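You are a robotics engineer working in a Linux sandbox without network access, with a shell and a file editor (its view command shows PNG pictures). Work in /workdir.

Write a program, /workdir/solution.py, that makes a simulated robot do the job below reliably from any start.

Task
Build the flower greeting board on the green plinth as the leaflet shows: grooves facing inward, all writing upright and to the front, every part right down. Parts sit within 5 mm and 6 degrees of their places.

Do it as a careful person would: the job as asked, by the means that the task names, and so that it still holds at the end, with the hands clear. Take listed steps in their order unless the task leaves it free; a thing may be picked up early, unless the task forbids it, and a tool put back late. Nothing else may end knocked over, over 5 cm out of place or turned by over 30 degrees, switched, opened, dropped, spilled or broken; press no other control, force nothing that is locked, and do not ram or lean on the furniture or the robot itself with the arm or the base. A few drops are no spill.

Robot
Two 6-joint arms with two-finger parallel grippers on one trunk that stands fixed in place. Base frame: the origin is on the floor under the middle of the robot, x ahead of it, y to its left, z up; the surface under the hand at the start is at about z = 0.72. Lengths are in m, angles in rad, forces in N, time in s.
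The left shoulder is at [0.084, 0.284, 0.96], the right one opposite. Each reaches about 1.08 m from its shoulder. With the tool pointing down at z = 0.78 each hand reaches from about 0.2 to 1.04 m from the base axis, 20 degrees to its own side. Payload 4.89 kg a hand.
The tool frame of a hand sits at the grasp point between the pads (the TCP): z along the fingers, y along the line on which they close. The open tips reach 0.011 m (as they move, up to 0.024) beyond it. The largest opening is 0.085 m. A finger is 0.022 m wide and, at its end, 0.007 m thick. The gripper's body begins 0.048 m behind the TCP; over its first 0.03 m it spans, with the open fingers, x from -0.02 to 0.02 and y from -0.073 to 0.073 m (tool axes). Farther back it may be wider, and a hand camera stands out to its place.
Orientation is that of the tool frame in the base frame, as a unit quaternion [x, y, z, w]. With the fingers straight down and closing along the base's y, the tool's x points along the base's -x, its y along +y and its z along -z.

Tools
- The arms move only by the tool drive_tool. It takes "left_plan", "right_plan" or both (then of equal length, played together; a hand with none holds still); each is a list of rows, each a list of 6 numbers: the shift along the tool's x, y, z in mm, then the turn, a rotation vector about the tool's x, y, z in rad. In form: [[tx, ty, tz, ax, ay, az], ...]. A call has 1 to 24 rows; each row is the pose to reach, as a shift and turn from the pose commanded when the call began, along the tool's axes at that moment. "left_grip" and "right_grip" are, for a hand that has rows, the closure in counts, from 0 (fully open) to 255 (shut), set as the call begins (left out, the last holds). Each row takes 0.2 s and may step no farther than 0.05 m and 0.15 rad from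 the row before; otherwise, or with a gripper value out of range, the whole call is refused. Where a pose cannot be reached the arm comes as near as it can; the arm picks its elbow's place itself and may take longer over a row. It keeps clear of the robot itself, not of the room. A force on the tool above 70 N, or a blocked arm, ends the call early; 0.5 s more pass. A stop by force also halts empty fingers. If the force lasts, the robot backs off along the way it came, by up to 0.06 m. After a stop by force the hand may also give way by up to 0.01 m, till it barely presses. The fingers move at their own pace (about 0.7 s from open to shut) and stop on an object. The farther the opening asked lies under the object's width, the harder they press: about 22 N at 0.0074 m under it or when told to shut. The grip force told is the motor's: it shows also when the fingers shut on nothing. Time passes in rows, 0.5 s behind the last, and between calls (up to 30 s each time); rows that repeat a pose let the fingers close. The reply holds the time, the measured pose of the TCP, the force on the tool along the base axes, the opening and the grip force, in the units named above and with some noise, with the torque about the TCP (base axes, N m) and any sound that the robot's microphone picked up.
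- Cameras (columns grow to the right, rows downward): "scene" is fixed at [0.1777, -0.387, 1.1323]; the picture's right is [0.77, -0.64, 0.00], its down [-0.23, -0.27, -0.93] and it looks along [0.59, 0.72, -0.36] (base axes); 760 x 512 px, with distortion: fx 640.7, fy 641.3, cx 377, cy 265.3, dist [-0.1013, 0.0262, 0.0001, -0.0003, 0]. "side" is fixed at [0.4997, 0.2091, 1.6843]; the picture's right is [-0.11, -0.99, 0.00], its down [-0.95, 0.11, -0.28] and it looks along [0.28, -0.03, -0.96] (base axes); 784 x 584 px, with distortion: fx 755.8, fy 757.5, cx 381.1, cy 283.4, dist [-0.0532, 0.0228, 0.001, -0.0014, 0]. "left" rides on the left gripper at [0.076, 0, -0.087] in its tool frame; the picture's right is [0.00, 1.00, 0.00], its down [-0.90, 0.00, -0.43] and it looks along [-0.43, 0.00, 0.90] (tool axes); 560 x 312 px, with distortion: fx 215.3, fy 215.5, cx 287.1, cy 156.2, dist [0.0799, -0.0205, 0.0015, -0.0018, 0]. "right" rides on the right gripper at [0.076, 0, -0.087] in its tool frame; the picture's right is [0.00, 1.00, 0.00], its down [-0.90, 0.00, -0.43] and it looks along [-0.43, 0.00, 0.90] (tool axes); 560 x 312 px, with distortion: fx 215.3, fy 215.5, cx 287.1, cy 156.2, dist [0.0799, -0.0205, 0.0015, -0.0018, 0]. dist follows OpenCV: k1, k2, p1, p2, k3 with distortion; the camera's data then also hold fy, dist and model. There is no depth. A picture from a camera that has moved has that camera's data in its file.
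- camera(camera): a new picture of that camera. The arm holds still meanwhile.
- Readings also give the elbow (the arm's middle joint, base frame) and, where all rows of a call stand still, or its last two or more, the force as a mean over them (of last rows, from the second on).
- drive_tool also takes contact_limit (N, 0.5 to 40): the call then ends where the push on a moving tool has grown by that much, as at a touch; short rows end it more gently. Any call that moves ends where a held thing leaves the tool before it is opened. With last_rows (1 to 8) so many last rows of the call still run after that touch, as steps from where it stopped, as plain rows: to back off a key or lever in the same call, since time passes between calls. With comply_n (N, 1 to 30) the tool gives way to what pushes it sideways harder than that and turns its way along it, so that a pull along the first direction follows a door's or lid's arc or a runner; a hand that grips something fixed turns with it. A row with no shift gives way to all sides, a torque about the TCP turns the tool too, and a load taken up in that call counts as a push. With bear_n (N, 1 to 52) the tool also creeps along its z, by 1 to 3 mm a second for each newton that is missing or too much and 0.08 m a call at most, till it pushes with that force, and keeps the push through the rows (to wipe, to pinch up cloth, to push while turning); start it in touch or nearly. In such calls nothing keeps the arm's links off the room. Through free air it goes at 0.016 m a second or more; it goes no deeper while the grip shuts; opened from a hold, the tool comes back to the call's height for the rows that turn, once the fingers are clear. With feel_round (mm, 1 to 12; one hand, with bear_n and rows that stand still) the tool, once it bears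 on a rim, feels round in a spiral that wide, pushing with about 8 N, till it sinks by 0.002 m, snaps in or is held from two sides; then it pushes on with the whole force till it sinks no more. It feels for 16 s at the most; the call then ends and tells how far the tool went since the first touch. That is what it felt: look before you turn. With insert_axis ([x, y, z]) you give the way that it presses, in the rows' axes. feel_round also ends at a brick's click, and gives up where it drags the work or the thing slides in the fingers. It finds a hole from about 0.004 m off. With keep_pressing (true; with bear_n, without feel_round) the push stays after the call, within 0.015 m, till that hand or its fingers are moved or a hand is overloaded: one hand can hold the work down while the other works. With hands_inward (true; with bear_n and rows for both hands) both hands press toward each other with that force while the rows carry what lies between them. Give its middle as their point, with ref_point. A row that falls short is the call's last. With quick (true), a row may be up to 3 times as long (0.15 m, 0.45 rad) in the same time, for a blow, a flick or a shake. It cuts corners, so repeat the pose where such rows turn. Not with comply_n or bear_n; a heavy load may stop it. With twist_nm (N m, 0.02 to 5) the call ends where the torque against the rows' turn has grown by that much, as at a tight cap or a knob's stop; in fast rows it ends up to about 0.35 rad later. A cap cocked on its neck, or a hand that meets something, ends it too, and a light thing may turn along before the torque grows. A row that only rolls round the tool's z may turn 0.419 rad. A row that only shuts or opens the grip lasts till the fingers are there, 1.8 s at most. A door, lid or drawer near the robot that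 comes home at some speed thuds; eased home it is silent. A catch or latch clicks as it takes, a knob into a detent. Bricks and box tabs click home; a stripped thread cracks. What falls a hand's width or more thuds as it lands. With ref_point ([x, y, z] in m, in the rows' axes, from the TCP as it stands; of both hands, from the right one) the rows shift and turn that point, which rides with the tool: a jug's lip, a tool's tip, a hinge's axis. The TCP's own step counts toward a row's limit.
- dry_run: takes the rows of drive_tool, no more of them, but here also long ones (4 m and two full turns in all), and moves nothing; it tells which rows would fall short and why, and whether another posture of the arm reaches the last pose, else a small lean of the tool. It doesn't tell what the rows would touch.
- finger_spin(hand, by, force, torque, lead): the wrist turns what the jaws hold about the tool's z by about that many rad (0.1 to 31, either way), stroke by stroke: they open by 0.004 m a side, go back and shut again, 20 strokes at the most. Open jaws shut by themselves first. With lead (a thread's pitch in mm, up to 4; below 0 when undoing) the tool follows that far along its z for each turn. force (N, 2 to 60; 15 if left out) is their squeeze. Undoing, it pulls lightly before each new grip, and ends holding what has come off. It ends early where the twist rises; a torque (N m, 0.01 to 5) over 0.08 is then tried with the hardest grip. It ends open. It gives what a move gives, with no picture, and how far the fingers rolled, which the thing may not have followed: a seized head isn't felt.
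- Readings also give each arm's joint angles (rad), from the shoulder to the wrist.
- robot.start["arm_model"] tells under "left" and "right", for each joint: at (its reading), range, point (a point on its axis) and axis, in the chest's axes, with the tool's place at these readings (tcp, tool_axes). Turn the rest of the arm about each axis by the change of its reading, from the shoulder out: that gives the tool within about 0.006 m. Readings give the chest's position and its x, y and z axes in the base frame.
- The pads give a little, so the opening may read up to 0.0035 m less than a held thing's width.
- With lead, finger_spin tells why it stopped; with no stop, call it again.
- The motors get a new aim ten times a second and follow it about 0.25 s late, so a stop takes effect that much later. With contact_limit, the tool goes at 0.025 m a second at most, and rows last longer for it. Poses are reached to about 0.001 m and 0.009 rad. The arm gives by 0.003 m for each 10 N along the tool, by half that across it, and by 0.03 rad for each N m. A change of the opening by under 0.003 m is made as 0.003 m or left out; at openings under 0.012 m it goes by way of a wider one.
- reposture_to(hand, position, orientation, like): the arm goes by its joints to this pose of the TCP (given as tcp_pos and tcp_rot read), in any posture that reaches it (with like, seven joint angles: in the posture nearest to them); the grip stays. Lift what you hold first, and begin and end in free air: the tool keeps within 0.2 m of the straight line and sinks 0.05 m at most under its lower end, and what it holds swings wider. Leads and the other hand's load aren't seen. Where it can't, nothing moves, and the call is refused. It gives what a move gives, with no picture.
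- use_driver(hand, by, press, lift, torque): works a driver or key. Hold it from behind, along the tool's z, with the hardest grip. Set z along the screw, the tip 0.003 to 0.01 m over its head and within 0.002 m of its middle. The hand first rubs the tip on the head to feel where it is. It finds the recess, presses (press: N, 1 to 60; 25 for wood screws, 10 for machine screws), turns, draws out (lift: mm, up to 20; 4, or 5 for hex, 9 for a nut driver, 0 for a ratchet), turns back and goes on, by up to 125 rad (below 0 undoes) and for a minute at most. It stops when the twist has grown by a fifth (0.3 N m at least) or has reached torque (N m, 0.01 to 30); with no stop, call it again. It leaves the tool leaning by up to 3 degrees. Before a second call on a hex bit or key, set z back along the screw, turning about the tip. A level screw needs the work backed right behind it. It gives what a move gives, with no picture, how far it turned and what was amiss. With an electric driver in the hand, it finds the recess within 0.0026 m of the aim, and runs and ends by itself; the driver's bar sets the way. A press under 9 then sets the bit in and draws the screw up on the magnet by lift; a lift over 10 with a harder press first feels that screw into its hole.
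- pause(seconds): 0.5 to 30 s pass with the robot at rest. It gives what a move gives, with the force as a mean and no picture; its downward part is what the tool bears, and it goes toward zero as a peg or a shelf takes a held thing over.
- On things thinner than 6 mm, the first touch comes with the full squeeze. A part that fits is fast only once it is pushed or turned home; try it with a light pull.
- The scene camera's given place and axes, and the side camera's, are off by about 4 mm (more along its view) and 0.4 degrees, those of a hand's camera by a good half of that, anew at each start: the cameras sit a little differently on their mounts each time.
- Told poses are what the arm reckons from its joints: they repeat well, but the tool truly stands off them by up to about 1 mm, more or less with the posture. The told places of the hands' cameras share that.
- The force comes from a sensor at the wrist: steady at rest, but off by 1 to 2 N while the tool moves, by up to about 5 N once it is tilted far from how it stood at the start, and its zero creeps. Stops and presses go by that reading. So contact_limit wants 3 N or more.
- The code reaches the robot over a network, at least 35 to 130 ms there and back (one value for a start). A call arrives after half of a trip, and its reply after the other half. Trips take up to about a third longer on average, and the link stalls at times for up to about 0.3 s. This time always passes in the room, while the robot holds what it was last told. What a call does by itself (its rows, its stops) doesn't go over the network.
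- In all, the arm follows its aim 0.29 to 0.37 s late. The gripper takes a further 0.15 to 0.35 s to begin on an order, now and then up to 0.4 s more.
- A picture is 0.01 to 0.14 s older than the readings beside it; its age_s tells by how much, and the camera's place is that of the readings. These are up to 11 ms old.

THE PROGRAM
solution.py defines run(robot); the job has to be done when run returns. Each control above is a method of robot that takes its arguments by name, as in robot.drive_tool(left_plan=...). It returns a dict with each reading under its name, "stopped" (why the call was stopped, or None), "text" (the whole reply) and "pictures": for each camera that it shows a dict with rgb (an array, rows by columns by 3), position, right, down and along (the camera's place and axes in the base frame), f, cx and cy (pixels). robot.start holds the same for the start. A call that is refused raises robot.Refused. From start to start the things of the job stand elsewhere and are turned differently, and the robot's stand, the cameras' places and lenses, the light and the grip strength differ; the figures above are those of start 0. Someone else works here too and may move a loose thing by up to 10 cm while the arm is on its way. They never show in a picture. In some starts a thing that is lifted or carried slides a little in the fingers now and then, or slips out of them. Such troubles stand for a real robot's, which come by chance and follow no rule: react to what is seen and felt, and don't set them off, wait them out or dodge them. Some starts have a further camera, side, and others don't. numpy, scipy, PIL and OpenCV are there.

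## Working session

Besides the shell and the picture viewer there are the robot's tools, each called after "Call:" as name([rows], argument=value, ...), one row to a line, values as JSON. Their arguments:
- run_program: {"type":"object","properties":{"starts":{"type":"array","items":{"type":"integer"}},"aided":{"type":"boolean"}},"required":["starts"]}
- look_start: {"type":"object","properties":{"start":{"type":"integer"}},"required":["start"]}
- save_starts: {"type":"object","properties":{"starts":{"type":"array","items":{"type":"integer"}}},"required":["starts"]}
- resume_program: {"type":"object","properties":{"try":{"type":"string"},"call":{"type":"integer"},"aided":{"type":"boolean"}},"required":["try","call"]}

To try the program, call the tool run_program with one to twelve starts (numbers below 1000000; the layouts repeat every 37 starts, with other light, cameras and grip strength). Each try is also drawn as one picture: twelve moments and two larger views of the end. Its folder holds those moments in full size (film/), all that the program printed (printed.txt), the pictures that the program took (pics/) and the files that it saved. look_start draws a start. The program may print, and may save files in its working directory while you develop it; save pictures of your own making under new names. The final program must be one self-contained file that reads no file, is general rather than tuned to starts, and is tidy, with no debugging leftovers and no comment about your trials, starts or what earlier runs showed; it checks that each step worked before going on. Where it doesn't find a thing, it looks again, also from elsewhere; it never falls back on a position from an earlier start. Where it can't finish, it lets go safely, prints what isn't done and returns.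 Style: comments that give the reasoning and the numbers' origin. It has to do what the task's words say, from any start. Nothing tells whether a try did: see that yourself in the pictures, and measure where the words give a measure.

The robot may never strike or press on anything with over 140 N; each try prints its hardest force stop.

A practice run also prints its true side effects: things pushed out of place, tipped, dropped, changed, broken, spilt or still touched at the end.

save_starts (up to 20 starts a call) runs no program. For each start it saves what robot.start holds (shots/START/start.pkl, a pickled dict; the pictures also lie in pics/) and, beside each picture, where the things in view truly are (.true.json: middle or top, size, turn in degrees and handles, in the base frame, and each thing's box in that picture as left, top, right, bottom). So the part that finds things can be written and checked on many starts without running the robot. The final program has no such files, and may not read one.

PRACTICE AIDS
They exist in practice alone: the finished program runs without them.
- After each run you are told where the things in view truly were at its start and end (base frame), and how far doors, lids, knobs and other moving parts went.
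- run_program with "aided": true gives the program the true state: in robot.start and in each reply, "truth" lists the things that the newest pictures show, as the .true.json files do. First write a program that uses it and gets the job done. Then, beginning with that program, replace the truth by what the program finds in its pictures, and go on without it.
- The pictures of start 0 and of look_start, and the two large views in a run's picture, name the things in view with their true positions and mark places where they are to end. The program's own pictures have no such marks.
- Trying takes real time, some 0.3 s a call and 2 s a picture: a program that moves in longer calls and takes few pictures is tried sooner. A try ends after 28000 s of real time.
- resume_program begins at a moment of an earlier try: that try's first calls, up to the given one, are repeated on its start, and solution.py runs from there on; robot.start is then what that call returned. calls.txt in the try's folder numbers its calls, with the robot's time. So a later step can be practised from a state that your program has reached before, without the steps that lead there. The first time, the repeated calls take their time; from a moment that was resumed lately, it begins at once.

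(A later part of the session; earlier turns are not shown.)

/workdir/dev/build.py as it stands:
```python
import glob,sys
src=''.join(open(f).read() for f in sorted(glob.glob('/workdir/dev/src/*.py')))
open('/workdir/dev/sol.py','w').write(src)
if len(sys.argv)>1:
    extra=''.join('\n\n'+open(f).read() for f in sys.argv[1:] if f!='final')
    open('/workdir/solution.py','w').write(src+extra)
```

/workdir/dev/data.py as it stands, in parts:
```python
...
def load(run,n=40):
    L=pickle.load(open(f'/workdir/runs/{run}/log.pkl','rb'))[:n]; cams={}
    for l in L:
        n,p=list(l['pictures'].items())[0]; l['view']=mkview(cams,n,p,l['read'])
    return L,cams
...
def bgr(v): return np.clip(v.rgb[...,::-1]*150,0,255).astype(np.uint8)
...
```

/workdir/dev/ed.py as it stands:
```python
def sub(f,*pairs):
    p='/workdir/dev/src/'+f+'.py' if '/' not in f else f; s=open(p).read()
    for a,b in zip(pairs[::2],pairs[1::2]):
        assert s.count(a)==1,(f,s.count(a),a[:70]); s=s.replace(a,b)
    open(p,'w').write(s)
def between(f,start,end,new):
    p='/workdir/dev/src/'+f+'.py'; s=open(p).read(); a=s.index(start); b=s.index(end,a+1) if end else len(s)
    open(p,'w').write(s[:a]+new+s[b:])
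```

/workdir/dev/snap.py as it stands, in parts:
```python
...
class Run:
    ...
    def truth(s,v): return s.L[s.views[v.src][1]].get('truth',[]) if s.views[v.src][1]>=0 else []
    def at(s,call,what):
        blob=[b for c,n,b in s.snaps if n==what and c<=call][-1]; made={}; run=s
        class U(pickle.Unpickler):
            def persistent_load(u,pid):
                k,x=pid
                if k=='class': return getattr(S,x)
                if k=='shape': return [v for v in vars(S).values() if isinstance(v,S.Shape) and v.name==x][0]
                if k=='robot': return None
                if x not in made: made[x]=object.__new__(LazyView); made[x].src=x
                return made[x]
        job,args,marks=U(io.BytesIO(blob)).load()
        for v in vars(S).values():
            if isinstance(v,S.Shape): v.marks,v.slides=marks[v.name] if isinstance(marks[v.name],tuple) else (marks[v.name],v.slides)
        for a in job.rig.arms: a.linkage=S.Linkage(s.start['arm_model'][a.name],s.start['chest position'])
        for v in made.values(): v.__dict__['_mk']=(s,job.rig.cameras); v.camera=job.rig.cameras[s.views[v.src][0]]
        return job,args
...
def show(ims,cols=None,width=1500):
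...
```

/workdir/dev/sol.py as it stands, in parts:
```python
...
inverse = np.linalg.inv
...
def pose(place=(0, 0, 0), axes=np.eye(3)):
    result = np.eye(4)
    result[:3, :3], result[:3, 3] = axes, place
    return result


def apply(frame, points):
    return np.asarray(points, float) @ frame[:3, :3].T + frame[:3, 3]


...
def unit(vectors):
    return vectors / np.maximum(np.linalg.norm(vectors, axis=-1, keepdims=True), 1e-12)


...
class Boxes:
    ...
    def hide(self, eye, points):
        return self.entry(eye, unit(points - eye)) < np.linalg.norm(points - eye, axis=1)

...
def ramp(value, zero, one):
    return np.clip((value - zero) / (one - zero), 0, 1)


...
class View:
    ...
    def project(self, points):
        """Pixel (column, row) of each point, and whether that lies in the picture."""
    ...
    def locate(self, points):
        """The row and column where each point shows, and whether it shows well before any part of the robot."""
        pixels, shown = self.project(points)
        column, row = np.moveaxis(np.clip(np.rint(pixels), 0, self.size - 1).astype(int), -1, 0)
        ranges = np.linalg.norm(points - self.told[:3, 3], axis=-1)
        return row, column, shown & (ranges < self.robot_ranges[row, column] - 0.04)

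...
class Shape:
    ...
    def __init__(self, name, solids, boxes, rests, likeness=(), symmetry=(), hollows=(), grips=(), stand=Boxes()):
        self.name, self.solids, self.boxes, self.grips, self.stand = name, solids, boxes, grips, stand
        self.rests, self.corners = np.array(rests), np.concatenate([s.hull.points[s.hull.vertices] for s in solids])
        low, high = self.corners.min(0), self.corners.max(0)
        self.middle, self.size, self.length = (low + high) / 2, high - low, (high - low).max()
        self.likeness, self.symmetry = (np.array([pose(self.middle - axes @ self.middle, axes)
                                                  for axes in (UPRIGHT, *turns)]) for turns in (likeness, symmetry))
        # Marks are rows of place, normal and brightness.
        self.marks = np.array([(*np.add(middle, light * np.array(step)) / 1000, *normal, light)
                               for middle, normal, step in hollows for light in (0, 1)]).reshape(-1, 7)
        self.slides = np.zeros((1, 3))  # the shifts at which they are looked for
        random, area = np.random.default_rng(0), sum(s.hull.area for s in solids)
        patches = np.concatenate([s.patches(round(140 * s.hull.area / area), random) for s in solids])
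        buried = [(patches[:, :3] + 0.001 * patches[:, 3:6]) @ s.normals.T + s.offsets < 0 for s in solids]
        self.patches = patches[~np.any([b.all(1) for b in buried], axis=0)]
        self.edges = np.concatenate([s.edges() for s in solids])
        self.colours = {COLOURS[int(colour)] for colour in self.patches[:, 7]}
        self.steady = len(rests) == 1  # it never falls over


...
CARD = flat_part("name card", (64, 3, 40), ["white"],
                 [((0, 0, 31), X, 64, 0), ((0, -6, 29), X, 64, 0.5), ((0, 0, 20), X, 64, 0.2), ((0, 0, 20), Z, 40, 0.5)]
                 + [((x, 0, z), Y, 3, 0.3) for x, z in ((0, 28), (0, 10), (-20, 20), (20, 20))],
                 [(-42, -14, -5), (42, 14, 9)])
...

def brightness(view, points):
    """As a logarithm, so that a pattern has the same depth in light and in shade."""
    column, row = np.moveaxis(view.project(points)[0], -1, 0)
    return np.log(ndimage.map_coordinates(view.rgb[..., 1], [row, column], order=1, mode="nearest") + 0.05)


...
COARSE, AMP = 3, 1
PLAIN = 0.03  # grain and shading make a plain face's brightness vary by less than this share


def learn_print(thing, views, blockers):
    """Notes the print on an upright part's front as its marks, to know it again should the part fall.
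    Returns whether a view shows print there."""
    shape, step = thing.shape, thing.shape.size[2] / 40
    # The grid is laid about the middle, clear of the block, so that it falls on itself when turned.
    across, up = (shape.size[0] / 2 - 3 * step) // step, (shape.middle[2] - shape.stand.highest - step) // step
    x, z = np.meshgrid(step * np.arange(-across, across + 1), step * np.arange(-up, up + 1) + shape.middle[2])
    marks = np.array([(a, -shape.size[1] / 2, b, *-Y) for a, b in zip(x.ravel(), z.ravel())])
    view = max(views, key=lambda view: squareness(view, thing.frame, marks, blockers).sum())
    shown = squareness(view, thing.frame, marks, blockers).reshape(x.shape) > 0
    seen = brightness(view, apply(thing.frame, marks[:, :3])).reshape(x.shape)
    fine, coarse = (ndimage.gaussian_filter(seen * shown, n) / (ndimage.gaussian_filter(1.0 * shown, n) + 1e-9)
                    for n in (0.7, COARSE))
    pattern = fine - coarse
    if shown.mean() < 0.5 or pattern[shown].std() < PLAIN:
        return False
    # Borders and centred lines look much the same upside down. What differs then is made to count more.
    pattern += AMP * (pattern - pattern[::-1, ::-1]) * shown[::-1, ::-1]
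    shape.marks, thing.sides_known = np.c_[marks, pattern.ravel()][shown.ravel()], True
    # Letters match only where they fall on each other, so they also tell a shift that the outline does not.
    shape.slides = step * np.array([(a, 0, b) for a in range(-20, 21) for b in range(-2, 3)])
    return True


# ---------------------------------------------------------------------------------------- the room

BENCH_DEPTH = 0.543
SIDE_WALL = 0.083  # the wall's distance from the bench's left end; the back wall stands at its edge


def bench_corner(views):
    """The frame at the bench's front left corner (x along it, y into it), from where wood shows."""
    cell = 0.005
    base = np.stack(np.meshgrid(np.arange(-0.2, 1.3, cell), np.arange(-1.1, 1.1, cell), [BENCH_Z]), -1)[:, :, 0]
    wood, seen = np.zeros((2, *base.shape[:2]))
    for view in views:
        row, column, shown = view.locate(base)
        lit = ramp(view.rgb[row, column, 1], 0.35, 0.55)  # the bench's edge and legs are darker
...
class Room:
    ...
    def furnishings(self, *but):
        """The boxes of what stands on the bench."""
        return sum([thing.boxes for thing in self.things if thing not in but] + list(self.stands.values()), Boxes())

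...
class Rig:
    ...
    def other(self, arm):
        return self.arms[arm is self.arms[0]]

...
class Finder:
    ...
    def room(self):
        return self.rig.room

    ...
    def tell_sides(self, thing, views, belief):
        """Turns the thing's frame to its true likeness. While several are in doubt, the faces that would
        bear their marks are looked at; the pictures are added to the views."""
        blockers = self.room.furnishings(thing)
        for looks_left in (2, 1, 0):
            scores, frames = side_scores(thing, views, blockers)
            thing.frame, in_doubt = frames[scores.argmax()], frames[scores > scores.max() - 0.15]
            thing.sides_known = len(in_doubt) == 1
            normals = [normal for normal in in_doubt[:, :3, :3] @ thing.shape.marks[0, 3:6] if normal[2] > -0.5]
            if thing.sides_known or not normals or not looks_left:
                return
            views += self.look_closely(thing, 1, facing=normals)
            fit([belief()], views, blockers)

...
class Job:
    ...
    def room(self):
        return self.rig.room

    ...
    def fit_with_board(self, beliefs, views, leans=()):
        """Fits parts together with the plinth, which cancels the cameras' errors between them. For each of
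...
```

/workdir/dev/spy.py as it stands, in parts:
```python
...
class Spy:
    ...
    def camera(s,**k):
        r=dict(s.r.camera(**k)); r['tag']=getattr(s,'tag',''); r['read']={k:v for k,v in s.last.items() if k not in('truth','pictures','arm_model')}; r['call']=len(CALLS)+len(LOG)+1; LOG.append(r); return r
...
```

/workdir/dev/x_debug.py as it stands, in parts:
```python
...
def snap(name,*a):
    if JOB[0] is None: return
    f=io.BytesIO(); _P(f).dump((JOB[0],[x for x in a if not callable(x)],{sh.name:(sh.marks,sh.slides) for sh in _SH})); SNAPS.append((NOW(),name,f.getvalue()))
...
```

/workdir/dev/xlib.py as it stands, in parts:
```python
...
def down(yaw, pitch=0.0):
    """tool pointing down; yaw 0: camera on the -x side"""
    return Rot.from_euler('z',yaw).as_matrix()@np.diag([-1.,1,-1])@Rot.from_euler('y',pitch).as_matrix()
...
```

View /workdir/v.png

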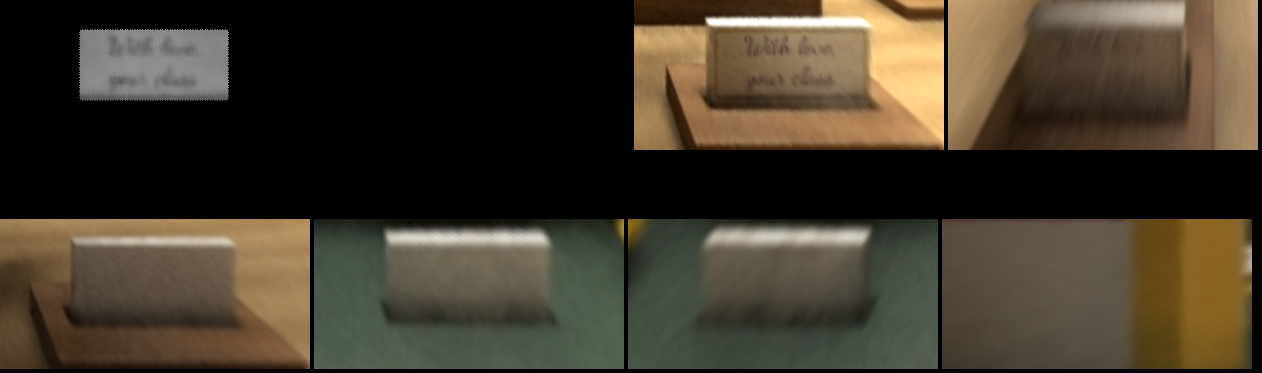

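```bash
cd /workdir/dev; awk '/STEP name card/{f=1} f' ../runs/016_start35/debug.txt | grep -v gauge | cut -c1-190; python - <<'EOF'
from snap import *
for n in ['016_start35','016_start23','016_start8','017_start9','017_start3','017_start20']:
    R=Run(n); T={}
    for l in R.L:
        for t in l.get('truth',[]): T[t['name']]=t
    print(n,[(k[:12],t['yaw'],t.get('tilt')) for k,t in T.items() if any(w in k for w in('card','plinth','lett'))])
EOF
```

```text
 366  774s STEP name card
 378  813s  recognise name card True 0.67 le20/30 ri27/31 ri25/30 e5/14 err[-0.3 0.1 0.1] yaw -180.0 tilt 0.2/0
 381  822s  found name card True 4 err[-0.2 0.0 0.1] yaw 0.0 tilt 0.1/0
 381  822s  ! pick no hand can take the name card where it is
 383  841s STEP name card
 391  855s  recognise name card True 0.65 le19/32 ri22/26 ri28/32 e12/24 err[0.0 0.1 0.1] yaw 180.0 tilt 0.2/0
 391  855s   sides name card [0.14 0.18 -0.22 -0.19]
 393  858s   sides name card [0.19 0.27 -0.19 -0.46]
 395  860s   sides name card [0.38 0.20 -0.68 -0.20]
 395  860s  found name card True 5 err[-0.1 0.2 0.1] yaw -180.0 tilt 0.5/0
 404  880s  closed right gap 64.0 tcp [0 -2 34] z [0.00 0.56 -0.83] look 3 ri28/33 sc18/27 ri21/23 si14/15 e27/50 err[0.1 -0.2 -0.8] yaw -179.9 tilt 0.7/0
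 415  900s   felt 6 short [-0.6 0.3 9.6] F [-1.3, 1.1, -0.2]
 427  918s  handed right -> right
 443  946s  handed right -> right
 459  975s  handed right -> right
 459  975s  ! attempt no hold suits the name card
 460  979s STEP name card
 476 1008s  handed right -> right
 491 1035s  handed right -> right
 507 1066s  handed right -> right
 507 1066s  ! attempt no hold suits the name card
 509 1071s STEP name card
 527 1100s  sits name card True 0.61 ri22/22 si8/8 e1/2 [0.0 1.1 -0.1 13.9 0.9 0.6] [0.00 0.00 0.00 0.00]
 527 1100s DONE name card err[-0.5 -0.6 -0.2] yaw 180.0 tilt 0.8/0 cpu 251
 535 1118s  sits left post True 0.85 ri57/59 ri23/23 sc61/63 e0/0 [0.2 -0.5 -0.0 2.9 -0.9 5.3] [0.00 -0.17 -0.26 -0.43]
 535 1118s  sits right post True 0.83 ri23/24 ri56/57 sc26/26 si0/0 e0/0 [0.0 -0.1 -0.2 -5.5 -3.0 -5.3] [0.00 -0.39 0.00 -0.16]
 535 1118s  sits red panel True 0.76 ri31/34 ri35/38 sc22/24 e0/0 [-0.1 0.2 1.6 -9.6 3.3 3.3] [0.86 -0.09 0.74 -0.23]
 535 1118s  sits blue panel True 0.74 ri38/42 ri36/39 e0/0 [0.0 -0.5 -1.8 0.5 -1.8 -1.2] [0.76 -0.18 0.08 -0.14]
 535 1118s  sits crown True 0.79 ri144/170 ri153/182 sc116/130 si97/141 e35/55 [0.5 -0.0 1.2 7.2 -0.9 0.1] None
 535 1118s  sits left posy True 0.71 ri29/30 ri22/27 sc24/33 si14/16 e0/0 [0.0 -0.1 0.7 0.2 0.0 2.2] None
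 535 1118s  sits right posy True 0.72 ri23/26 ri28/30 si9/9 e0/0 [0.6 -0.0 0.1 1.9 5.1 0.3] None
 535 1118s  sits name card True 0.72 ri25/28 ri23/27 si25/25 e10/21 [0.3 0.4 0.4 4.3 -4.9 -4.0] [0.19 0.00 -0.44 0.00]
 535 1118s review []
 538 1130s END cpu 253 rss 646
016_start35 [('green plinth', 50.0, 0), ('red lettered', 50.0, 0), ('blue lettere', 50.0, 0), ('white name c', -130.0, 0)]
016_start23 [('green plinth', 59.0, 0), ('red lettered', 58.0, 0), ('blue lettere', 59.0, 0), ('white name c', -121.0, 5)]
016_start8 [('green plinth', -87.0, 0), ('red lettered', -87.0, 0), ('blue lettere', -87.0, 0), ('white name c', -87.0, 3)]
017_start9 [('green plinth', -144.0, 0), ('red lettered', -144.0, 0), ('blue lettere', -144.0, 0), ('white name c', -144.0, 0)]
017_start3 [('green plinth', -90.0, 0), ('red lettered', -91.0, 0), ('blue lettere', -90.0, 0), ('white name c', -91.0, 2)]
017_start20 [('green plinth', -89.0, 0), ('red lettered', 91.0, 180), ('blue lettere', -89.0, 0), ('white name c', -89.0, 1)]
```

```bash
cd /workdir/dev; awk '/STEP name card/{f=1} f' ../runs/016_start23/debug.txt | grep -v -e gauge -e "sits [lrbc]" | cut -c1-190; python - <<'EOF'
from snap import *
import glob
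for d in sorted(glob.glob('/workdir/runs/01[2-7]*')):
    try: L=pickle.load(open(d+'/log.pkl','rb'))
    except Exception: continue
    T={}
    for l in L:
        for t in l.get('truth',[]): T[t['name']]=t
    print(d[-11:],[(k[:5],t['yaw'],t.get('tilt')) for k,t in T.items() if any(w in k for w in('card','plinth'))], len(glob.glob(d+'/snaps.pkl')))
EOF
```

```text
 351  732s STEP name card
 361  758s  recognise name card True 0.77 le32/33 ri25/28 ri26/33 e18/26 err[0.4 -0.5 -0.4] yaw -180.0 tilt 0.4/0
 364  768s  found name card True 4 err[0.5 -0.7 -0.5] yaw 0.0 tilt 1.0/0
 364  768s  ! pick no hand can take the name card where it is
 366  786s STEP name card
 375  810s  recognise name card True 0.71 le26/32 ri30/32 ri24/32 e11/16 err[-0.1 0.0 -0.5] yaw 0.0 tilt 0.1/0
 375  810s   sides name card [0.00 0.18 0.00 -0.32]
 375  810s  found name card True 3 err[-0.1 0.0 -0.5] yaw -180.0 tilt 0.1/0
 383  827s  closed right gap 64.0 tcp [0 -6 40] z [0.00 0.56 -0.83] look 32 ri24/32 sc9/10 ri22/23 si16/18 e14/19 err[-0.3 0.5 0.4] yaw -180.0 tilt 0.4/0
 399  857s  handed right -> right
 421  897s  handed right -> right
 440  935s  closed left gap 3.3 tcp [9 0 5] z [-0.87 0.00 0.50] look ri26/30 le20/21 le16/19 e0/0 err[-1.0 0.0 0.4] yaw -179.5 tilt 35.1/34
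 442  940s  handed right -> left
 442  940s  ! attempt no hold suits the name card
 442  940s STEP name card
 451  959s  closed right gap 64.0 tcp [0 -9 45] z [0.00 0.56 -0.83] look le6/7 ri9/9 ri17/18 e0/0 err[1.1 0.1 0.9] yaw 179.3 tilt 34.4/35
 453  964s  handed left -> right
 469  986s   felt 6 short [0.9 -0.2 3.3] F [-1.8, 0.1, 0.2]
 483 1000s  sits name card True 0.60 ri20/23 sc12/12 e2/3 [0.0 -1.8 0.3 34.5 -4.5 0.3] [0.00 0.00 0.00 0.00]
 483 1000s DONE name card err[1.6 -0.3 0.3] yaw 179.6 tilt 2.0/5 cpu 235
 491 1018s  sits name card True 0.76 ri26/26 ri26/26 sc11/11 e16/18 [-0.4 -1.4 0.1 44.8 1.5 -1.8] [0.13 0.00 -0.38 0.00]
 491 1018s review []
 493 1027s END cpu 236 rss 583
/012_start1 [('green', -92.0, 0), ('white', -92.0, 3)] 1
/012_start2 [('green', -88.0, 0), ('white', -90.0, 0)] 1
012_start35 [('green', 53.0, 0), ('white', -135.0, 0)] 1
013_start14 [('green', -99.0, 0), ('white', -99.0, 1)] 1
013_start23 [('green', 59.0, 0), ('white', -154.0, 22)] 1
013_start29 [('green', 96.0, 0), ('white', -90.0, 0)] 1
016_start23 [('green', 59.0, 0), ('white', -121.0, 5)] 1
016_start29 [('green', 86.0, 0), ('white', -90.0, 0)] 1
016_start35 [('green', 50.0, 0), ('white', -130.0, 0)] 1
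/016_start8 [('green', -87.0, 0), ('white', -87.0, 3)] 1
017_start20 [('green', -89.0, 0), ('white', -89.0, 1)] 1
/017_start3 [('green', -90.0, 0), ('white', -91.0, 2)] 1
/017_start6 [('green', -36.0, 0), ('white', -44.0, 90)] 1
/017_start9 [('green', -144.0, 0), ('white', -144.0, 0)] 1
```

```bash
cd /workdir/dev; cat > /tmp/e1.py <<'EOF'
from ed import *
between('50_fit','def brightness(',None,'''PLAIN = 0.03  # grain and shading make a plain face's brightness vary by less than this share
AMP, CHANCE = 1, 0.2


def brightness(view, points):
    """As a logarithm, so that a pattern has the same depth in light and in shade."""
    column, row = np.moveaxis(view.project(points)[0], -1, 0)
    return np.log(ndimage.map_coordinates(view.rgb[..., 1], [row, column], order=1, mode="nearest") + 0.05)


def squareness(view, frame, marks, blockers):
    """How squarely the view shows each of these marks, 0 for not at all."""
    points, normals, eye = apply(frame, marks[..., :3]), marks[..., 3:6] @ frame[:3, :3].T, view.frame[:3, 3]
    hidden = blockers.hide(eye, (points + 0.002 * normals).reshape(-1, 3)).reshape(marks.shape[:2])
    return ramp(np.sum(normals * unit(eye - points), axis=-1), 0.3, 0.7) * (view.locate(points)[2] & ~hidden)


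def contrast(values, weights):
    """Each mark's value against the mean of its row, which leaves out the shade near a part's foot."""
    return values - np.sum(values * weights, -1, keepdims=True) / (weights.sum(-1, keepdims=True) + 1e-9)


def side_scores(thing, views, blockers):
    """How well the views bear out the marks of each of the thing's likenesses, and the frames at which they do.
    Marks that are seen count by their correlation with the picture, less what chance gives: so a hidden
    face wins if the others are seen to be plain."""
    marks, slides, frames = thing.shape.marks, thing.shape.slides, thing.frame @ thing.shape.likeness
    scores = np.tile(-3 * np.linalg.norm(slides, axis=1), (len(frames), 1))  # a slide has to earn its keep
    for (frame, score), view in itertools.product(zip(frames, scores), views):
        weights = squareness(view, frame, marks, blockers)
        if np.mean(weights > 0) > 0.25:
            seen = contrast(brightness(view, apply(frame, marks[..., :3] + slides[:, None, None])), weights)
            expected = contrast(marks[..., 6], weights)
            shared, own, found = (np.sum(weights * each, (-1, -2)) / weights.sum()
                                  for each in (seen * expected, expected ** 2, seen ** 2))
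            score += weights.mean() * (shared / np.sqrt(own * (found + PLAIN ** 2) + 1e-12) - CHANCE)
    return scores.max(1), frames @ [pose(slide) for slide in slides[scores.argmax(1)]]


def learn_print(thing, views, blockers):
    """Notes the print on an upright part's front as its marks, to know it again should the part fall.
    Returns whether a view shows print there."""
    shape, step = thing.shape, thing.shape.size[2] / 40
    # The grid is laid about the middle, clear of the block, so that it falls on itself when turned.
    across, up = (shape.size[0] / 2 - 4 * step) // step, (shape.middle[2] - shape.stand.highest - step) // step
    marks = np.array([[(step * i, -shape.size[1] / 2, shape.middle[2] + step * k, *-Y)
                       for i in np.arange(-across, across + 1)] for k in np.arange(-up, up + 1)])
    view = max(views, key=lambda view: squareness(view, thing.frame, marks, blockers).sum())
    shown = squareness(view, thing.frame, marks, blockers) > 0
    pattern = ndimage.gaussian_filter(shown * contrast(brightness(view, apply(thing.frame, marks[..., :3])), shown), 0.6)
    learn_print.std = pattern[shown].std() if shown.any() else 0
    if shown.mean() < 0.5 or pattern[shown].std() < PLAIN:
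        return False
    # Borders and centred lines look much the same upside down. What differs then is made to count more.
    pattern += AMP * (pattern - pattern[::-1, ::-1]) * shown * shown[::-1, ::-1]
    shape.marks, thing.sides_known = np.dstack([marks, pattern]), True
    # Letters match only where they fall on each other, so they also tell a shift that the outline does not.
    shape.slides = step * np.array([(i, 0, k) for i in np.arange(-across, across + 1) // 3 for k in range(-2, 3)])
    shape.slides = np.unique(shape.slides, axis=0)
    return True
''')
sub('40_shapes','''        # Marks are rows of place, normal and brightness.
        self.marks = np.array([(*np.add(middle, light * np.array(step)) / 1000, *normal, light)
                               for middle, normal, step in hollows for light in (0, 1)]).reshape(-1, 7)''','''        # Marks come in rows, within which they are compared. Each has its place, normal and brightness.
        self.marks = np.array([[(*np.add(middle, light * np.array(step)) / 1000, *normal, light) for light in (0, 1)]
                               for middle, normal, step in hollows])''')
sub('85_find','thing.shape.marks[0, 3:6]','thing.shape.marks[0, 0, 3:6]')
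sub('./snap.py','v.marks,v.slides=marks[v.name] if isinstance(marks[v.name],tuple) else (marks[v.name],v.slides)','v.marks,v.slides=marks[v.name] if isinstance(marks[v.name],tuple) else (v.marks,v.slides)')
EOF
PYTHONPATH=. python /tmp/e1.py; python build.py
cat > t_sides.py <<'EOF'
"""t_sides.py RUNS : re-learn prints and redo the side tests; prints score of the true likeness first"""
import sys,time,os
from snap import *
KEY={'red panel':'red lett','blue panel':'blue lett','name card':'card'}
PS=eval(os.environ.get('P','[(1,.2)]'))
for name in sys.argv[1:]:
    R=Run(name); learnt={}; seen=set()
    for c,w,_ in R.snaps:
        if w not in('pick','sits','tell_sides') or (c,w) in seen: continue
        seen.add((c,w)); job,args=R.at(c,w); part=args[0] if w=='tell_sides' else args[0].part; sh=part.shape; views=args[1]
        if sh.name not in KEY: continue
        for v in views: v.rgb
        bl=job.room.furnishings(part)
        if w=='pick':
            if sh not in learnt:
                f=part.frame; part.frame=f@sh.likeness[1]; S.learn_print(part,views,bl); back=S.learn_print.std; part.frame=f; learnt[sh]=[]
                for S.AMP,S.CHANCE in PS: ok=S.learn_print(part,views,bl); learnt[sh].append((sh.marks,sh.slides))
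                if sh is S.CARD: print(name[4:],'learn',ok,'%.3f back %.3f'%(S.learn_print.std,back))
            continue
        if w=='sits':
            part.frame=job.plinth.frame@args[0].seat; job.fit_with_board([(part,part.frame,S.SWAY)],views)
        T=[t for v in views for t in R.truth(v) if KEY[sh.name] in t['name']]; tr='?'
        if T:
            t=T[-1]; fr=part.frame@sh.likeness
            tr=np.argmin([abs((np.degrees(np.arctan2(f[1,0],f[0,0]))-t['yaw']+180)%360-180)+abs(np.degrees(np.arccos(f[2,2]))-t['tilt']) for f in fr]) if abs(t['tilt']-90)>10 else 'flat'
        out=[]
        for (S.AMP,S.CHANCE),(sh.marks,sh.slides) in zip(PS,learnt[sh]):
            sc,fr=S.side_scores(part,views,bl); out.append(' '.join('%5.2f'%x for x in sc))
        print(name[9:],c,w[:4],sh.name[:3],tr,'|',' | '.join(out),((S.inverse(part.frame@sh.likeness[sc.argmax()])@fr[sc.argmax()])[[0,2],3]*1000).round())
EOF
P="[(0,.2),(.5,.2),(1.5,.2)]" python t_sides.py 017_start20 017_start9 017_start3 016_start35 016_start23 016_start8
```

```text
20 187 tell red 0 | -0.00 -0.01 -0.00 -0.00 | -0.00 -0.01 -0.00 -0.00 | -0.00 -0.01 -0.00 -0.00 [0. 0.]
20 215 tell red 0 |  0.54 -0.00  0.16 -0.00 |  0.50 -0.00  0.01 -0.00 |  0.38 -0.00 -0.04 -0.00 [28. -2.]
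20 235 tell red 0 | -0.00 -0.08 -0.00 -0.05 | -0.00 -0.12 -0.00 -0.04 | -0.00 -0.16 -0.00 -0.04 [0. 0.]
20 241 tell red 0 |  0.59 -0.00  0.33 -0.00 |  0.54 -0.00  0.16 -0.00 |  0.41 -0.00  0.06 -0.00 [21. -2.]
20 320 sits red 2 |  0.88 -0.00  1.08 -0.00 |  0.62 -0.00  0.90 -0.00 |  0.38 -0.00  0.60 -0.00 [2. 0.]
20 364 sits blu 0 |  1.43 -0.00  0.58 -0.00 |  1.28 -0.00  0.07 -0.00 |  1.02 -0.00  0.12 -0.00 [ 0. -0.]
start20 learn True 0.063 back 0.014
20 526 tell nam 0 |  0.17 -0.00 -0.04 -0.00 |  0.15 -0.00 -0.07 -0.00 |  0.12 -0.00 -0.08 -0.00 [-2.  0.]
20 550 sits nam 0 |  1.10 -0.00  0.09 -0.00 |  1.04 -0.00 -0.15 -0.00 |  0.89 -0.00 -0.17 -0.00 [-0.  0.]
20 557 sits nam 0 |  0.79 -0.00  0.15 -0.00 |  0.68 -0.00 -0.16 -0.00 |  0.51 -0.00 -0.29 -0.00 [0. 0.]
9 232 tell red 0 |  0.04 -0.02  0.02 -0.04 |  0.04 -0.02 -0.00 -0.06 |  0.03 -0.03 -0.02 -0.08 [-0.  0.]
9 265 sits red 0 |  0.43 -0.00  0.32 -0.00 |  0.38 -0.00  0.22 -0.00 |  0.29 -0.00  0.13 -0.00 [2. 0.]
9 306 sits blu 0 |  1.06 -0.00  0.44 -0.00 |  0.96 -0.00  0.10 -0.00 |  0.76 -0.00  0.12 -0.00 [0. 0.]
start9 learn True 0.060 back 0.000
9 490 tell nam 1 |  0.03  0.54  0.01  0.13 |  0.01  0.48  0.01  0.05 | -0.01  0.40  0.00 -0.02 [1. 1.]
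9 515 sits nam 0 |  1.00 -0.00  0.07 -0.00 |  0.92 -0.00 -0.05 -0.00 |  0.79 -0.00 -0.04 -0.00 [1. 0.]
9 521 sits nam 0 |  0.76 -0.00  0.05 -0.00 |  0.70 -0.00 -0.01 -0.00 |  0.59 -0.00 -0.00 -0.00 [ 1. -0.]
3 171 tell red flat |  1.07 -0.00  1.97 -0.00 |  0.54 -0.00  1.85 -0.00 |  0.13 -0.00  1.49 -0.00 [ 0. -2.]
3 211 sits red 0 |  0.95 -0.00  0.60 -0.00 |  0.86 -0.00  0.31 -0.00 |  0.66 -0.00  0.04 -0.00 [ 0. -2.]
3 255 sits blu 0 |  1.09 -0.00  0.49 -0.00 |  0.98 -0.00  0.14 -0.00 |  0.77 -0.00  0.03 -0.00 [-2.  0.]
start3 learn True 0.067 back 0.119
3 713 tell nam 2 | -0.20 -0.00  0.37 -0.00 | -0.26 -0.00  0.34 -0.00 | -0.25 -0.00  0.28 -0.00 [-0.  1.]
3 731 tell nam 0 |  0.61 -0.00 -0.13 -0.00 |  0.57 -0.00 -0.19 -0.00 |  0.51 -0.00 -0.17 -0.00 [ 0. -0.]
3 748 tell nam 2 | -0.10 -0.00  0.54 -0.00 | -0.14 -0.00  0.50 -0.00 | -0.13 -0.00  0.44 -0.00 [0. 0.]
3 764 tell nam flat |  0.86 -0.00 -0.10 -0.00 |  0.76 -0.00 -0.21 -0.00 |  0.63 -0.00 -0.22 -0.00 [0. 1.]
3 856 sits nam 0 |  0.60 -0.00 -0.11 -0.00 |  0.57 -0.00 -0.15 -0.00 |  0.51 -0.00 -0.14 -0.00 [0. 0.]
3 862 sits nam 0 |  0.50 -0.00 -0.07 -0.00 |  0.45 -0.00 -0.12 -0.00 |  0.38 -0.00 -0.12 -0.00 [0. 0.]
35 201 sits red 0 | -0.00 -0.06 -0.00 -0.43 | -0.00  0.03 -0.00 -0.49 | -0.00  0.10 -0.00 -0.54 [-5.  3.]
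35 250 sits blu 0 | -0.00 -0.18 -0.00 -0.11 | -0.00 -0.24 -0.00 -0.15 | -0.00 -0.29 -0.00 -0.12 [-0.  0.]
start35 learn True 0.074 back 0.041
35 391 tell nam 1 |  0.20  0.33 -0.37 -0.26 |  0.23  0.36 -0.38 -0.31 |  0.24  0.37 -0.38 -0.33 [ 1. -0.]
35 527 sits nam 1 | -0.00 -0.00 -0.00 -0.00 | -0.00 -0.00 -0.00 -0.00 | -0.00 -0.00 -0.00 -0.00 [-0.  0.]
35 535 sits nam 1 | -0.06 -0.00 -0.24 -0.00 | -0.01 -0.00 -0.24 -0.00 |  0.01 -0.00 -0.23 -0.00 [-7.  2.]
23 200 sits red 0 | -0.00 -0.16 -0.00 -0.08 | -0.00 -0.20 -0.00 -0.04 | -0.00 -0.24 -0.00 -0.02 [0. 0.]
23 244 sits blu 0 | -0.00 -0.01 -0.00 -0.05 | -0.00 -0.06 -0.00 -0.08 | -0.00 -0.13 -0.00 -0.09 [0. 0.]
start23 learn True 0.194 back 0.047
23 375 tell nam 0 | -0.00 -0.52 -0.00  0.37 | -0.00 -0.51 -0.00  0.40 | -0.00 -0.50 -0.00  0.41 [ 9. -2.]
23 483 sits nam 1 | -0.00 -0.00 -0.00 -0.00 | -0.00 -0.00 -0.00 -0.00 | -0.00 -0.00 -0.00 -0.00 [0. 0.]
23 491 sits nam 1 | -0.09 -0.00  0.12 -0.00 | -0.09 -0.00  0.10 -0.00 | -0.09 -0.00  0.09 -0.00 [-10.  -2.]
8 206 sits red 0 |  1.42 -0.00  0.98 -0.00 |  1.30 -0.00  0.61 -0.00 |  0.99 -0.00  0.33 -0.00 [0. 0.]
8 251 sits blu 0 |  1.22 -0.00  0.49 -0.00 |  1.12 -0.00  0.10 -0.00 |  0.88 -0.00  0.18 -0.00 [2. 2.]
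start8 learn True 0.064 back 0.011
8 399 sits nam 0 |  0.58 -0.00  0.19 -0.00 |  0.56 -0.00  0.18 -0.00 |  0.49 -0.00  0.15 -0.00 [-0.  1.]
8 405 sits nam 0 |  0.40 -0.00  0.12 -0.00 |  0.43 -0.00  0.10 -0.00 |  0.41 -0.00  0.06 -0.00 [0. 1.]
```

```bash
cd /workdir/dev; cat > /tmp/t.py <<'EOF'
from snap import *
def rect(v,fr,shape,m=0.006,k=3000):
    L,T,H=shape.size
    x,z=np.meshgrid(np.arange(-L/2-m,L/2+m,1/k),np.arange(H+m,-m,-1/k))
    P=S.apply(fr,np.c_[x.ravel(),0*x.ravel()-T/2,z.ravel()]); px=v.project(P)[0].astype(np.float32)
    return cv2.remap(bgr(v),px[:,0].reshape(x.shape),px[:,1].reshape(x.shape),cv2.INTER_LINEAR)
ims=[]
for name in ['016_start23','016_start35','017_start3','017_start9','017_start20','016_start8','017_start6','013_start14']:
    R=Run(name)
    for c,w,_ in R.snaps:
        if w!='pick': continue
        job,args=R.at(c,w); part=args[0].part
        if part.shape is not S.CARD: continue
        views=args[1]; [v.rgb for v in views]; bl=job.room.furnishings(part); S.learn_print(part,views,bl); m=S.CARD.marks
        sq=[S.squareness(v,part.frame,m,bl).mean() for v in views]; v=views[int(np.argmax(sq))]
        print(name,np.array(sq),np.linalg.norm(v.frame[:3,3]-part.middle).round(3),v.camera.name,round(-part.frame[:3,1]@S.unit(v.frame[:3,3]-part.middle),2))
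        ims+=[rect(v,part.frame,part.shape),cv2.cvtColor(cv2.resize(np.clip(128+m[::-1,:,6]*300,0,255).astype(np.uint8),None,fx=3,fy=3,interpolation=0),cv2.COLOR_GRAY2BGR)]
        break
show(ims,width=1250)
EOF
PYTHONPATH=. python /tmp/t.py; grep -n "def looks_at" -A48 src/70_arm.py; grep -n "def look_at" -A52 src/70_arm.py | head -70
```

```text
270:    def looks_at(self, count, points, distance, arms, earlier=(), **wishes):
271-        """Up to so many pictures, each from another side."""
272-        views = []
273-        for _ in range(count):
274-            views += filter(None, [self.look_at(points, distance, arms, [*earlier, *views], **wishes)])
275-        return views
237:    def look_at(self, points, distance, arms, earlier=(), facing=(), ignoring=(), avoid=Boxes(), above=0.0):
238-        """A picture of the points from about that distance, from another side than the earlier views and, if
239-        possible, from one of the `facing` directions; None if no arm gets to such a place. The hand ends
240-        at least `above` the bench. An arm that holds a part stays where it is."""
241-        target, tools, eyes, costs, choices = points.mean(0), [], [], [], []
242-        bearings = np.array([np.arctan2(*(target - view.frame[:3, 3])[1::-1]) for view in earlier])
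243-        for heading, height, farther in itertools.product(np.arange(16) * np.pi / 8, (0.2, 0.45, 0.7, 0.95, 1.2, 1.45),
244-                                                          (1, 1.3, 1.7)):
245-            # Aimed 0.2 rad above the picture's middle, where the fingers hide nothing.
246-            axes = pointing_down(heading, QUARTER - height - CAMERA_PITCH + 0.2)
247-            sight = turn(Z, heading) @ (-np.cos(height), 0, np.sin(height))
248-            eyes.append(target + farther * distance * sight)
249-            tools.append(pose(eyes[-1] - axes @ CAMERA_PLACE, axes))
250-            # From the opposite side, an upright edge shows the same as before; from across, most that is new.
251-            sameness = np.cos(bearings - heading) ** 2 * np.where(np.cos(bearings - heading) > 0, 1.5, 0.8)
252-            costs.append(2 * np.log(farther) + abs(height - 0.8) + sameness.sum()
253-                         + 3 * min((1 - sight @ way for way in facing), default=0) + 0.1 * self.random.random())
254-        tools = np.array(tools)
255-        for arm in arms:
256-            other = self.other(arm)
257-            around = other.sweep([other.tool]) if other.held else Boxes()
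258-            obstacles = self.room.obstacles() + self.room.top.grown((0, 0, above)) + avoid + around
259-            blockers = self.room.furnishings(*ignoring)
260-            if other.held:
261-                blockers += other.links(other.tool) + hand_boxes(other.gap).at(other.tool)
262-            for i in np.flatnonzero(arm.free(tools, arm.shape, obstacles, 0.02)):
263-                hidden = blockers.near(np.r_[points, [eyes[i]]], 0).hide(eyes[i], points).mean()
264-                choices.append((costs[i] + 3 * hidden + np.dot(apart(arm.tool, tools[i]), (0.6, 0.12)), i, arm))
265-        for _, i, arm in sorted(choices, key=lambda choice: choice[0])[:5]:
266-            if self.go(arm, tools[i], other_stays=bool(self.other(arm).held)):
267-                return self.look(arm.name)
268-        return None
269-
270-    def looks_at(self, count, points, distance, arms, earlier=(), **wishes):
271-        """Up to so many pictures, each from another side."""
272-        views = []
273-        for _ in range(count):
274-            views += filter(None, [self.look_at(points, distance, arms, [*earlier, *views], **wishes)])
275-        return viewsTraceback (most recent call last):
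  File "/tmp/t.py", line 1, in <module>
    from snap import *
  File "/workdir/dev/snap.py", line 3, in <module>
    from data import *
  File "/workdir/dev/data.py", line 2, in <module>
    import numpy as np, cv2
ModuleNotFoundError: No module named 'cv2'
```

View /workdir/v.png

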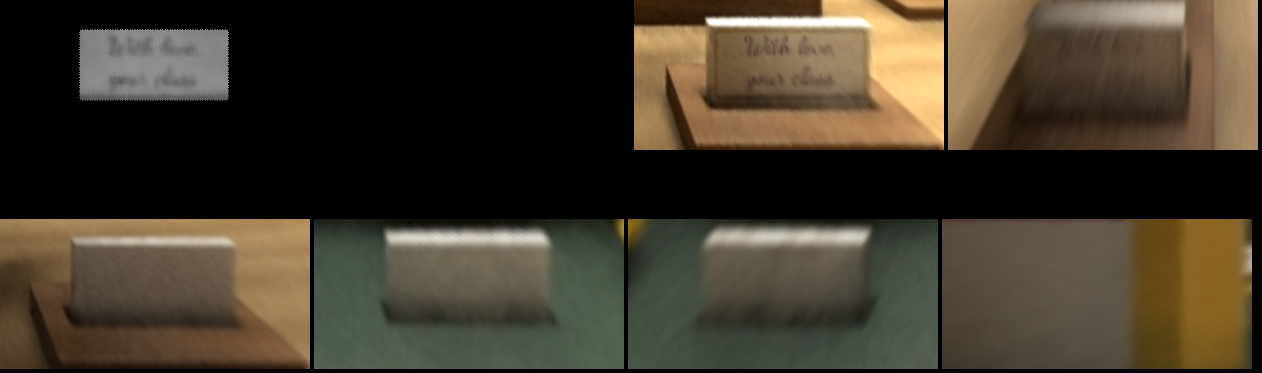

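```bash
cd /workdir/dev; echo $PYTHONPATH; cp /tmp/t.py t_learn.py; python t_learn.py
```

```text
016_start23 [0.52 0.   0.   0.56] 0.164 left 0.53
016_start35 [0.   0.   0.   0.81] 0.17 left 0.63
017_start3 [1. 0. 0. 1.] 0.164 left 0.91
017_start9 [0.07 1.   0.   1.  ] 0.167 left 0.98
017_start20 [1. 0. 0. 1.] 0.168 right 0.76
016_start8 [0.69 0.   0.   1.  ] 0.169 left 0.9
017_start6 [0. 1. 0. 1.] 0.167 left 0.76
013_start14 [0.56 0.56 0.   1.  ] 0.164 right 0.97
```

View /workdir/v.png

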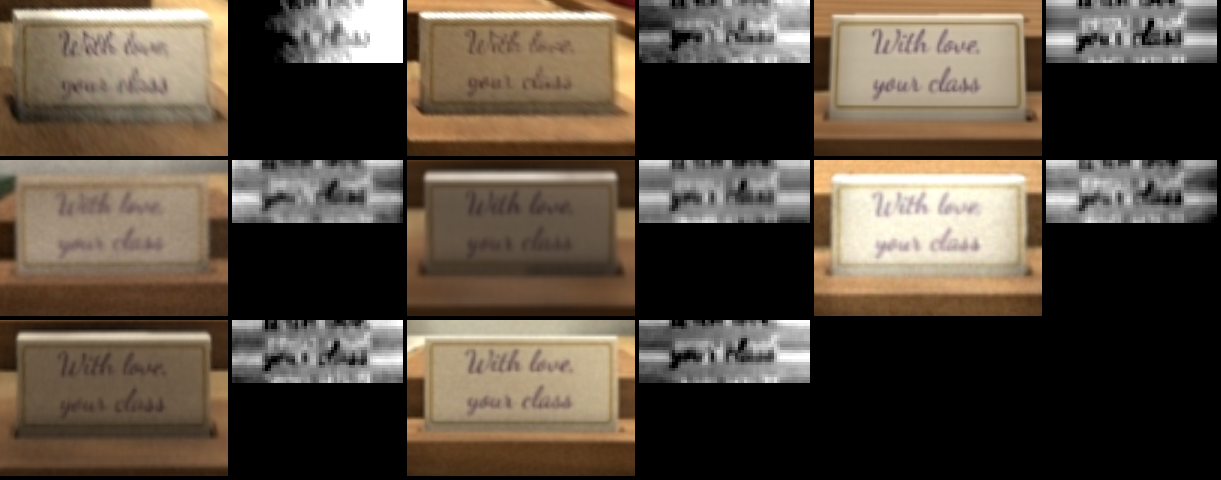

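```bash
cd /workdir/dev; cat > /tmp/e1.py <<'EOF'
from ed import *
between('50_fit','def contrast(','def side_scores','''def contrast(values, weights):
    """Each mark's value against those next to it in its row, which leaves out light and shade."""
    total, count = (ndimage.gaussian_filter1d(each, SIG, mode="constant") for each in (values * weights, 1.0 * weights))
    return values - total / (count + 1e-9)


''')
sub('50_fit','AMP, CHANCE = 1, 0.2','AMP, CHANCE, SIG = 1, 0.2, 4')
between('50_fit','    # The grid is laid about','    return True','''    # The grid is laid about the middle, so that it falls on itself when turned.
    across, up = shape.size[::2] / 2 // step - 4
    marks = np.array([[(step * i, -shape.size[1] / 2, shape.middle[2] + step * k, *-Y)
                       for i in np.arange(-across, across + 1)] for k in np.arange(-up, up + 1)])
    view = max(views, key=lambda view: squareness(view, thing.frame, marks, blockers).sum())
    shown = (squareness(view, thing.frame, marks, blockers) > 0) & (marks[..., 2] > shape.stand.highest + 2 * step)
    pattern = ndimage.gaussian_filter(shown * contrast(brightness(view, apply(thing.frame, marks[..., :3])), shown), 0.6)
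    learn_print.std = pattern[shown].std() if shown.any() else 0
    if shown.mean() < 0.4 or pattern[shown].std() < PLAIN:
        return False
    # Borders and centred lines look much the same upside down. What differs then is made to count more.
    pattern += AMP * (pattern - pattern[::-1, ::-1]) * shown * shown[::-1, ::-1]
    shape.marks, thing.sides_known = np.dstack([marks, pattern]), True
    # Letters match only where they fall on each other. So they also tell a shift that the outline
    # does not: that of a long part whose ends are hidden.
    reach = 20 if shape.length > 0.1 else 2
    shape.slides = step * np.array([(i, 0, k) for i in range(-reach, reach + 1) for k in range(-2, 3)])
''')
EOF
PYTHONPATH=.:$PYTHONPATH python /tmp/e1.py; python build.py; sed -i 's/S.AMP,S.CHANCE/S.AMP,S.CHANCE,S.SIG/g' t_sides.py; P="[(.5,.15,3),(.5,.15,6),(1,.15,4)]" python t_sides.py 017_start20 017_start9 017_start3 016_start35 016_start23 016_start8 | sed 's/-0.00/    ./g'
```

```text
20 187 tell red 0 |     .     .     .     . |     .     .     .  0.00 |     .     .     .     . [0. 0.]
20 215 tell red 0 |  0.43     . -0.02     . |  0.47     . -0.03     . |  0.40     . -0.04     . [28. -2.]
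20 235 tell red 0 |     .  0.00     . -0.01 |     .  0.03     .     . |     . -0.01     . -0.02 [0. 0.]
20 241 tell red 0 |  0.51     .  0.05     . |  0.54     .  0.09     . |  0.46     .  0.05     . [21. -2.]
20 320 sits red 2 |  0.03     .  0.87     . |  0.31     .  1.02     . |  0.05     .  0.82     . [2. 0.]
20 364 sits blu 0 |  1.18     .  0.24     . |  1.31     .  0.24     . |  1.11     .  0.24     . [0. 2.]
start20 learn True 0.038 back 0.005
20 526 tell nam 0 |  0.34     . -0.04     . |  0.35     . -0.08     . |  0.31     . -0.04     . [-2.  0.]
20 550 sits nam 0 |  0.62     . -0.13     . |  0.76     . -0.18     . |  0.61     . -0.19     . [-0.  0.]
20 557 sits nam 0 |  0.46     . -0.21     . |  0.66     . -0.18     . |  0.49     . -0.19     . [ 0. -1.]
9 232 tell red 0 |  0.06 -0.02 -0.01 -0.05 |  0.06  0.01     . -0.02 |  0.05 -0.01 -0.01 -0.05 [-0.  0.]
9 265 sits red 0 |  0.39     .  0.03     . |  0.44     .  0.13     . |  0.36     .  0.07     . [ 0. -2.]
9 306 sits blu 0 |  0.88     .  0.16     . |  0.95     .  0.12     . |  0.82     .  0.16     . [0. 0.]
start9 learn True 0.037 back 0.000
9 490 tell nam 1 | -0.09  0.51 -0.09 -0.07 | -0.10  0.57 -0.08 -0.05 | -0.09  0.48 -0.09 -0.06 [1. 1.]
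9 515 sits nam 0 |  0.28     . -0.18     . |  0.53     . -0.15     . |  0.34     . -0.17     . [1. 0.]
9 521 sits nam 0 |  0.43     . -0.08     . |  0.56     . -0.09     . |  0.44     . -0.07     . [ 1. -0.]
3 171 tell red flat |  0.03     .  1.84     . |  0.40     .  1.93     . |  0.03     .  1.69     . [-0. -0.]
3 211 sits red 0 |  0.71     .     .     . |  0.80     .  0.17     . |  0.67     .     .     . [ 0. -2.]
3 255 sits blu 0 |  0.85     .  0.14     . |  0.97     .  0.14     . |  0.81     .  0.15     . [-2.  2.]
start3 learn True 0.053 back 0.063
3 713 tell nam 2 | -0.12     .  0.52     . | -0.25     .  0.61     . | -0.15     .  0.49     . [-0.  0.]
3 731 tell nam 0 |  0.54     . -0.07     . |  0.62     . -0.13     . |  0.52     . -0.09     . [ 0. -0.]
3 748 tell nam 2 | -0.07     .  0.49     . | -0.13     .  0.50     . | -0.09     .  0.44     . [0. 0.]
3 764 tell nam flat |  0.91     . -0.11     . |  0.97     . -0.28     . |  0.84     . -0.15     . [0. 0.]
3 856 sits nam 0 |  0.43     . -0.05     . |  0.48     . -0.12     . |  0.40     . -0.07     . [0. 0.]
3 862 sits nam 0 |  0.31     . -0.08     . |  0.40     . -0.09     . |  0.31     . -0.09     . [0. 0.]
35 201 sits red 0 |     . -0.12     . -0.10 |     . -0.07     . -0.07 |     . -0.13     . -0.10 [-0. -0.]
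35 250 sits blu 0 |     . -0.12     . -0.14 |     . -0.11     . -0.10 |     . -0.14     . -0.14 [-0.  0.]
start35 learn True 0.040 back 0.017
35 391 tell nam 1 | -0.06  0.18 -0.05 -0.04 | -0.06  0.21 -0.05 -0.05 | -0.06  0.18 -0.05 -0.05 [ 1. -0.]
35 527 sits nam 1 |     .     .     .     . |     .     .     .     . |     .     .     .     . [-0.  0.]
35 535 sits nam 1 | -0.11     . -0.10     . | -0.10     . -0.07     . | -0.11     . -0.09     . [ 0. -0.]
23 200 sits red 0 |     . -0.07     . -0.06 |     . -0.01     . -0.01 |     . -0.07     . -0.05 [0. 0.]
23 244 sits blu 0 |     . -0.05     . -0.05 |     . -0.05     . -0.04 |     . -0.07     . -0.05 [0. 0.]
start23 learn True 0.047 back 0.014
23 375 tell nam 0 |     . -0.12     . -0.11 |     . -0.13     . -0.11 |     . -0.12     . -0.11 [0. 0.]
23 483 sits nam 1 |     .     .     .     . |     .     .     .     . |     .     .     .     . [0. 0.]
23 491 sits nam 1 | -0.08     . -0.08     . | -0.09     . -0.07     . | -0.08     . -0.07     . [ 0. -0.]
8 206 sits red 0 |  1.14     .  0.11     . |  1.22     .  0.36     . |  1.05     .  0.19     . [0. 0.]
8 251 sits blu 0 |  1.03     .  0.23     . |  1.13     .  0.26     . |  0.98     .  0.21     . [2. 2.]
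start8 learn True 0.043 back 0.004
8 399 sits nam 0 |  0.46     . -0.07     . |  0.55     . -0.12     . |  0.46     . -0.10     . [-0.  1.]
8 405 sits nam 0 |  0.27     . -0.10     . |  0.36     . -0.07     . |  0.29     . -0.09     . [0. 1.]
```

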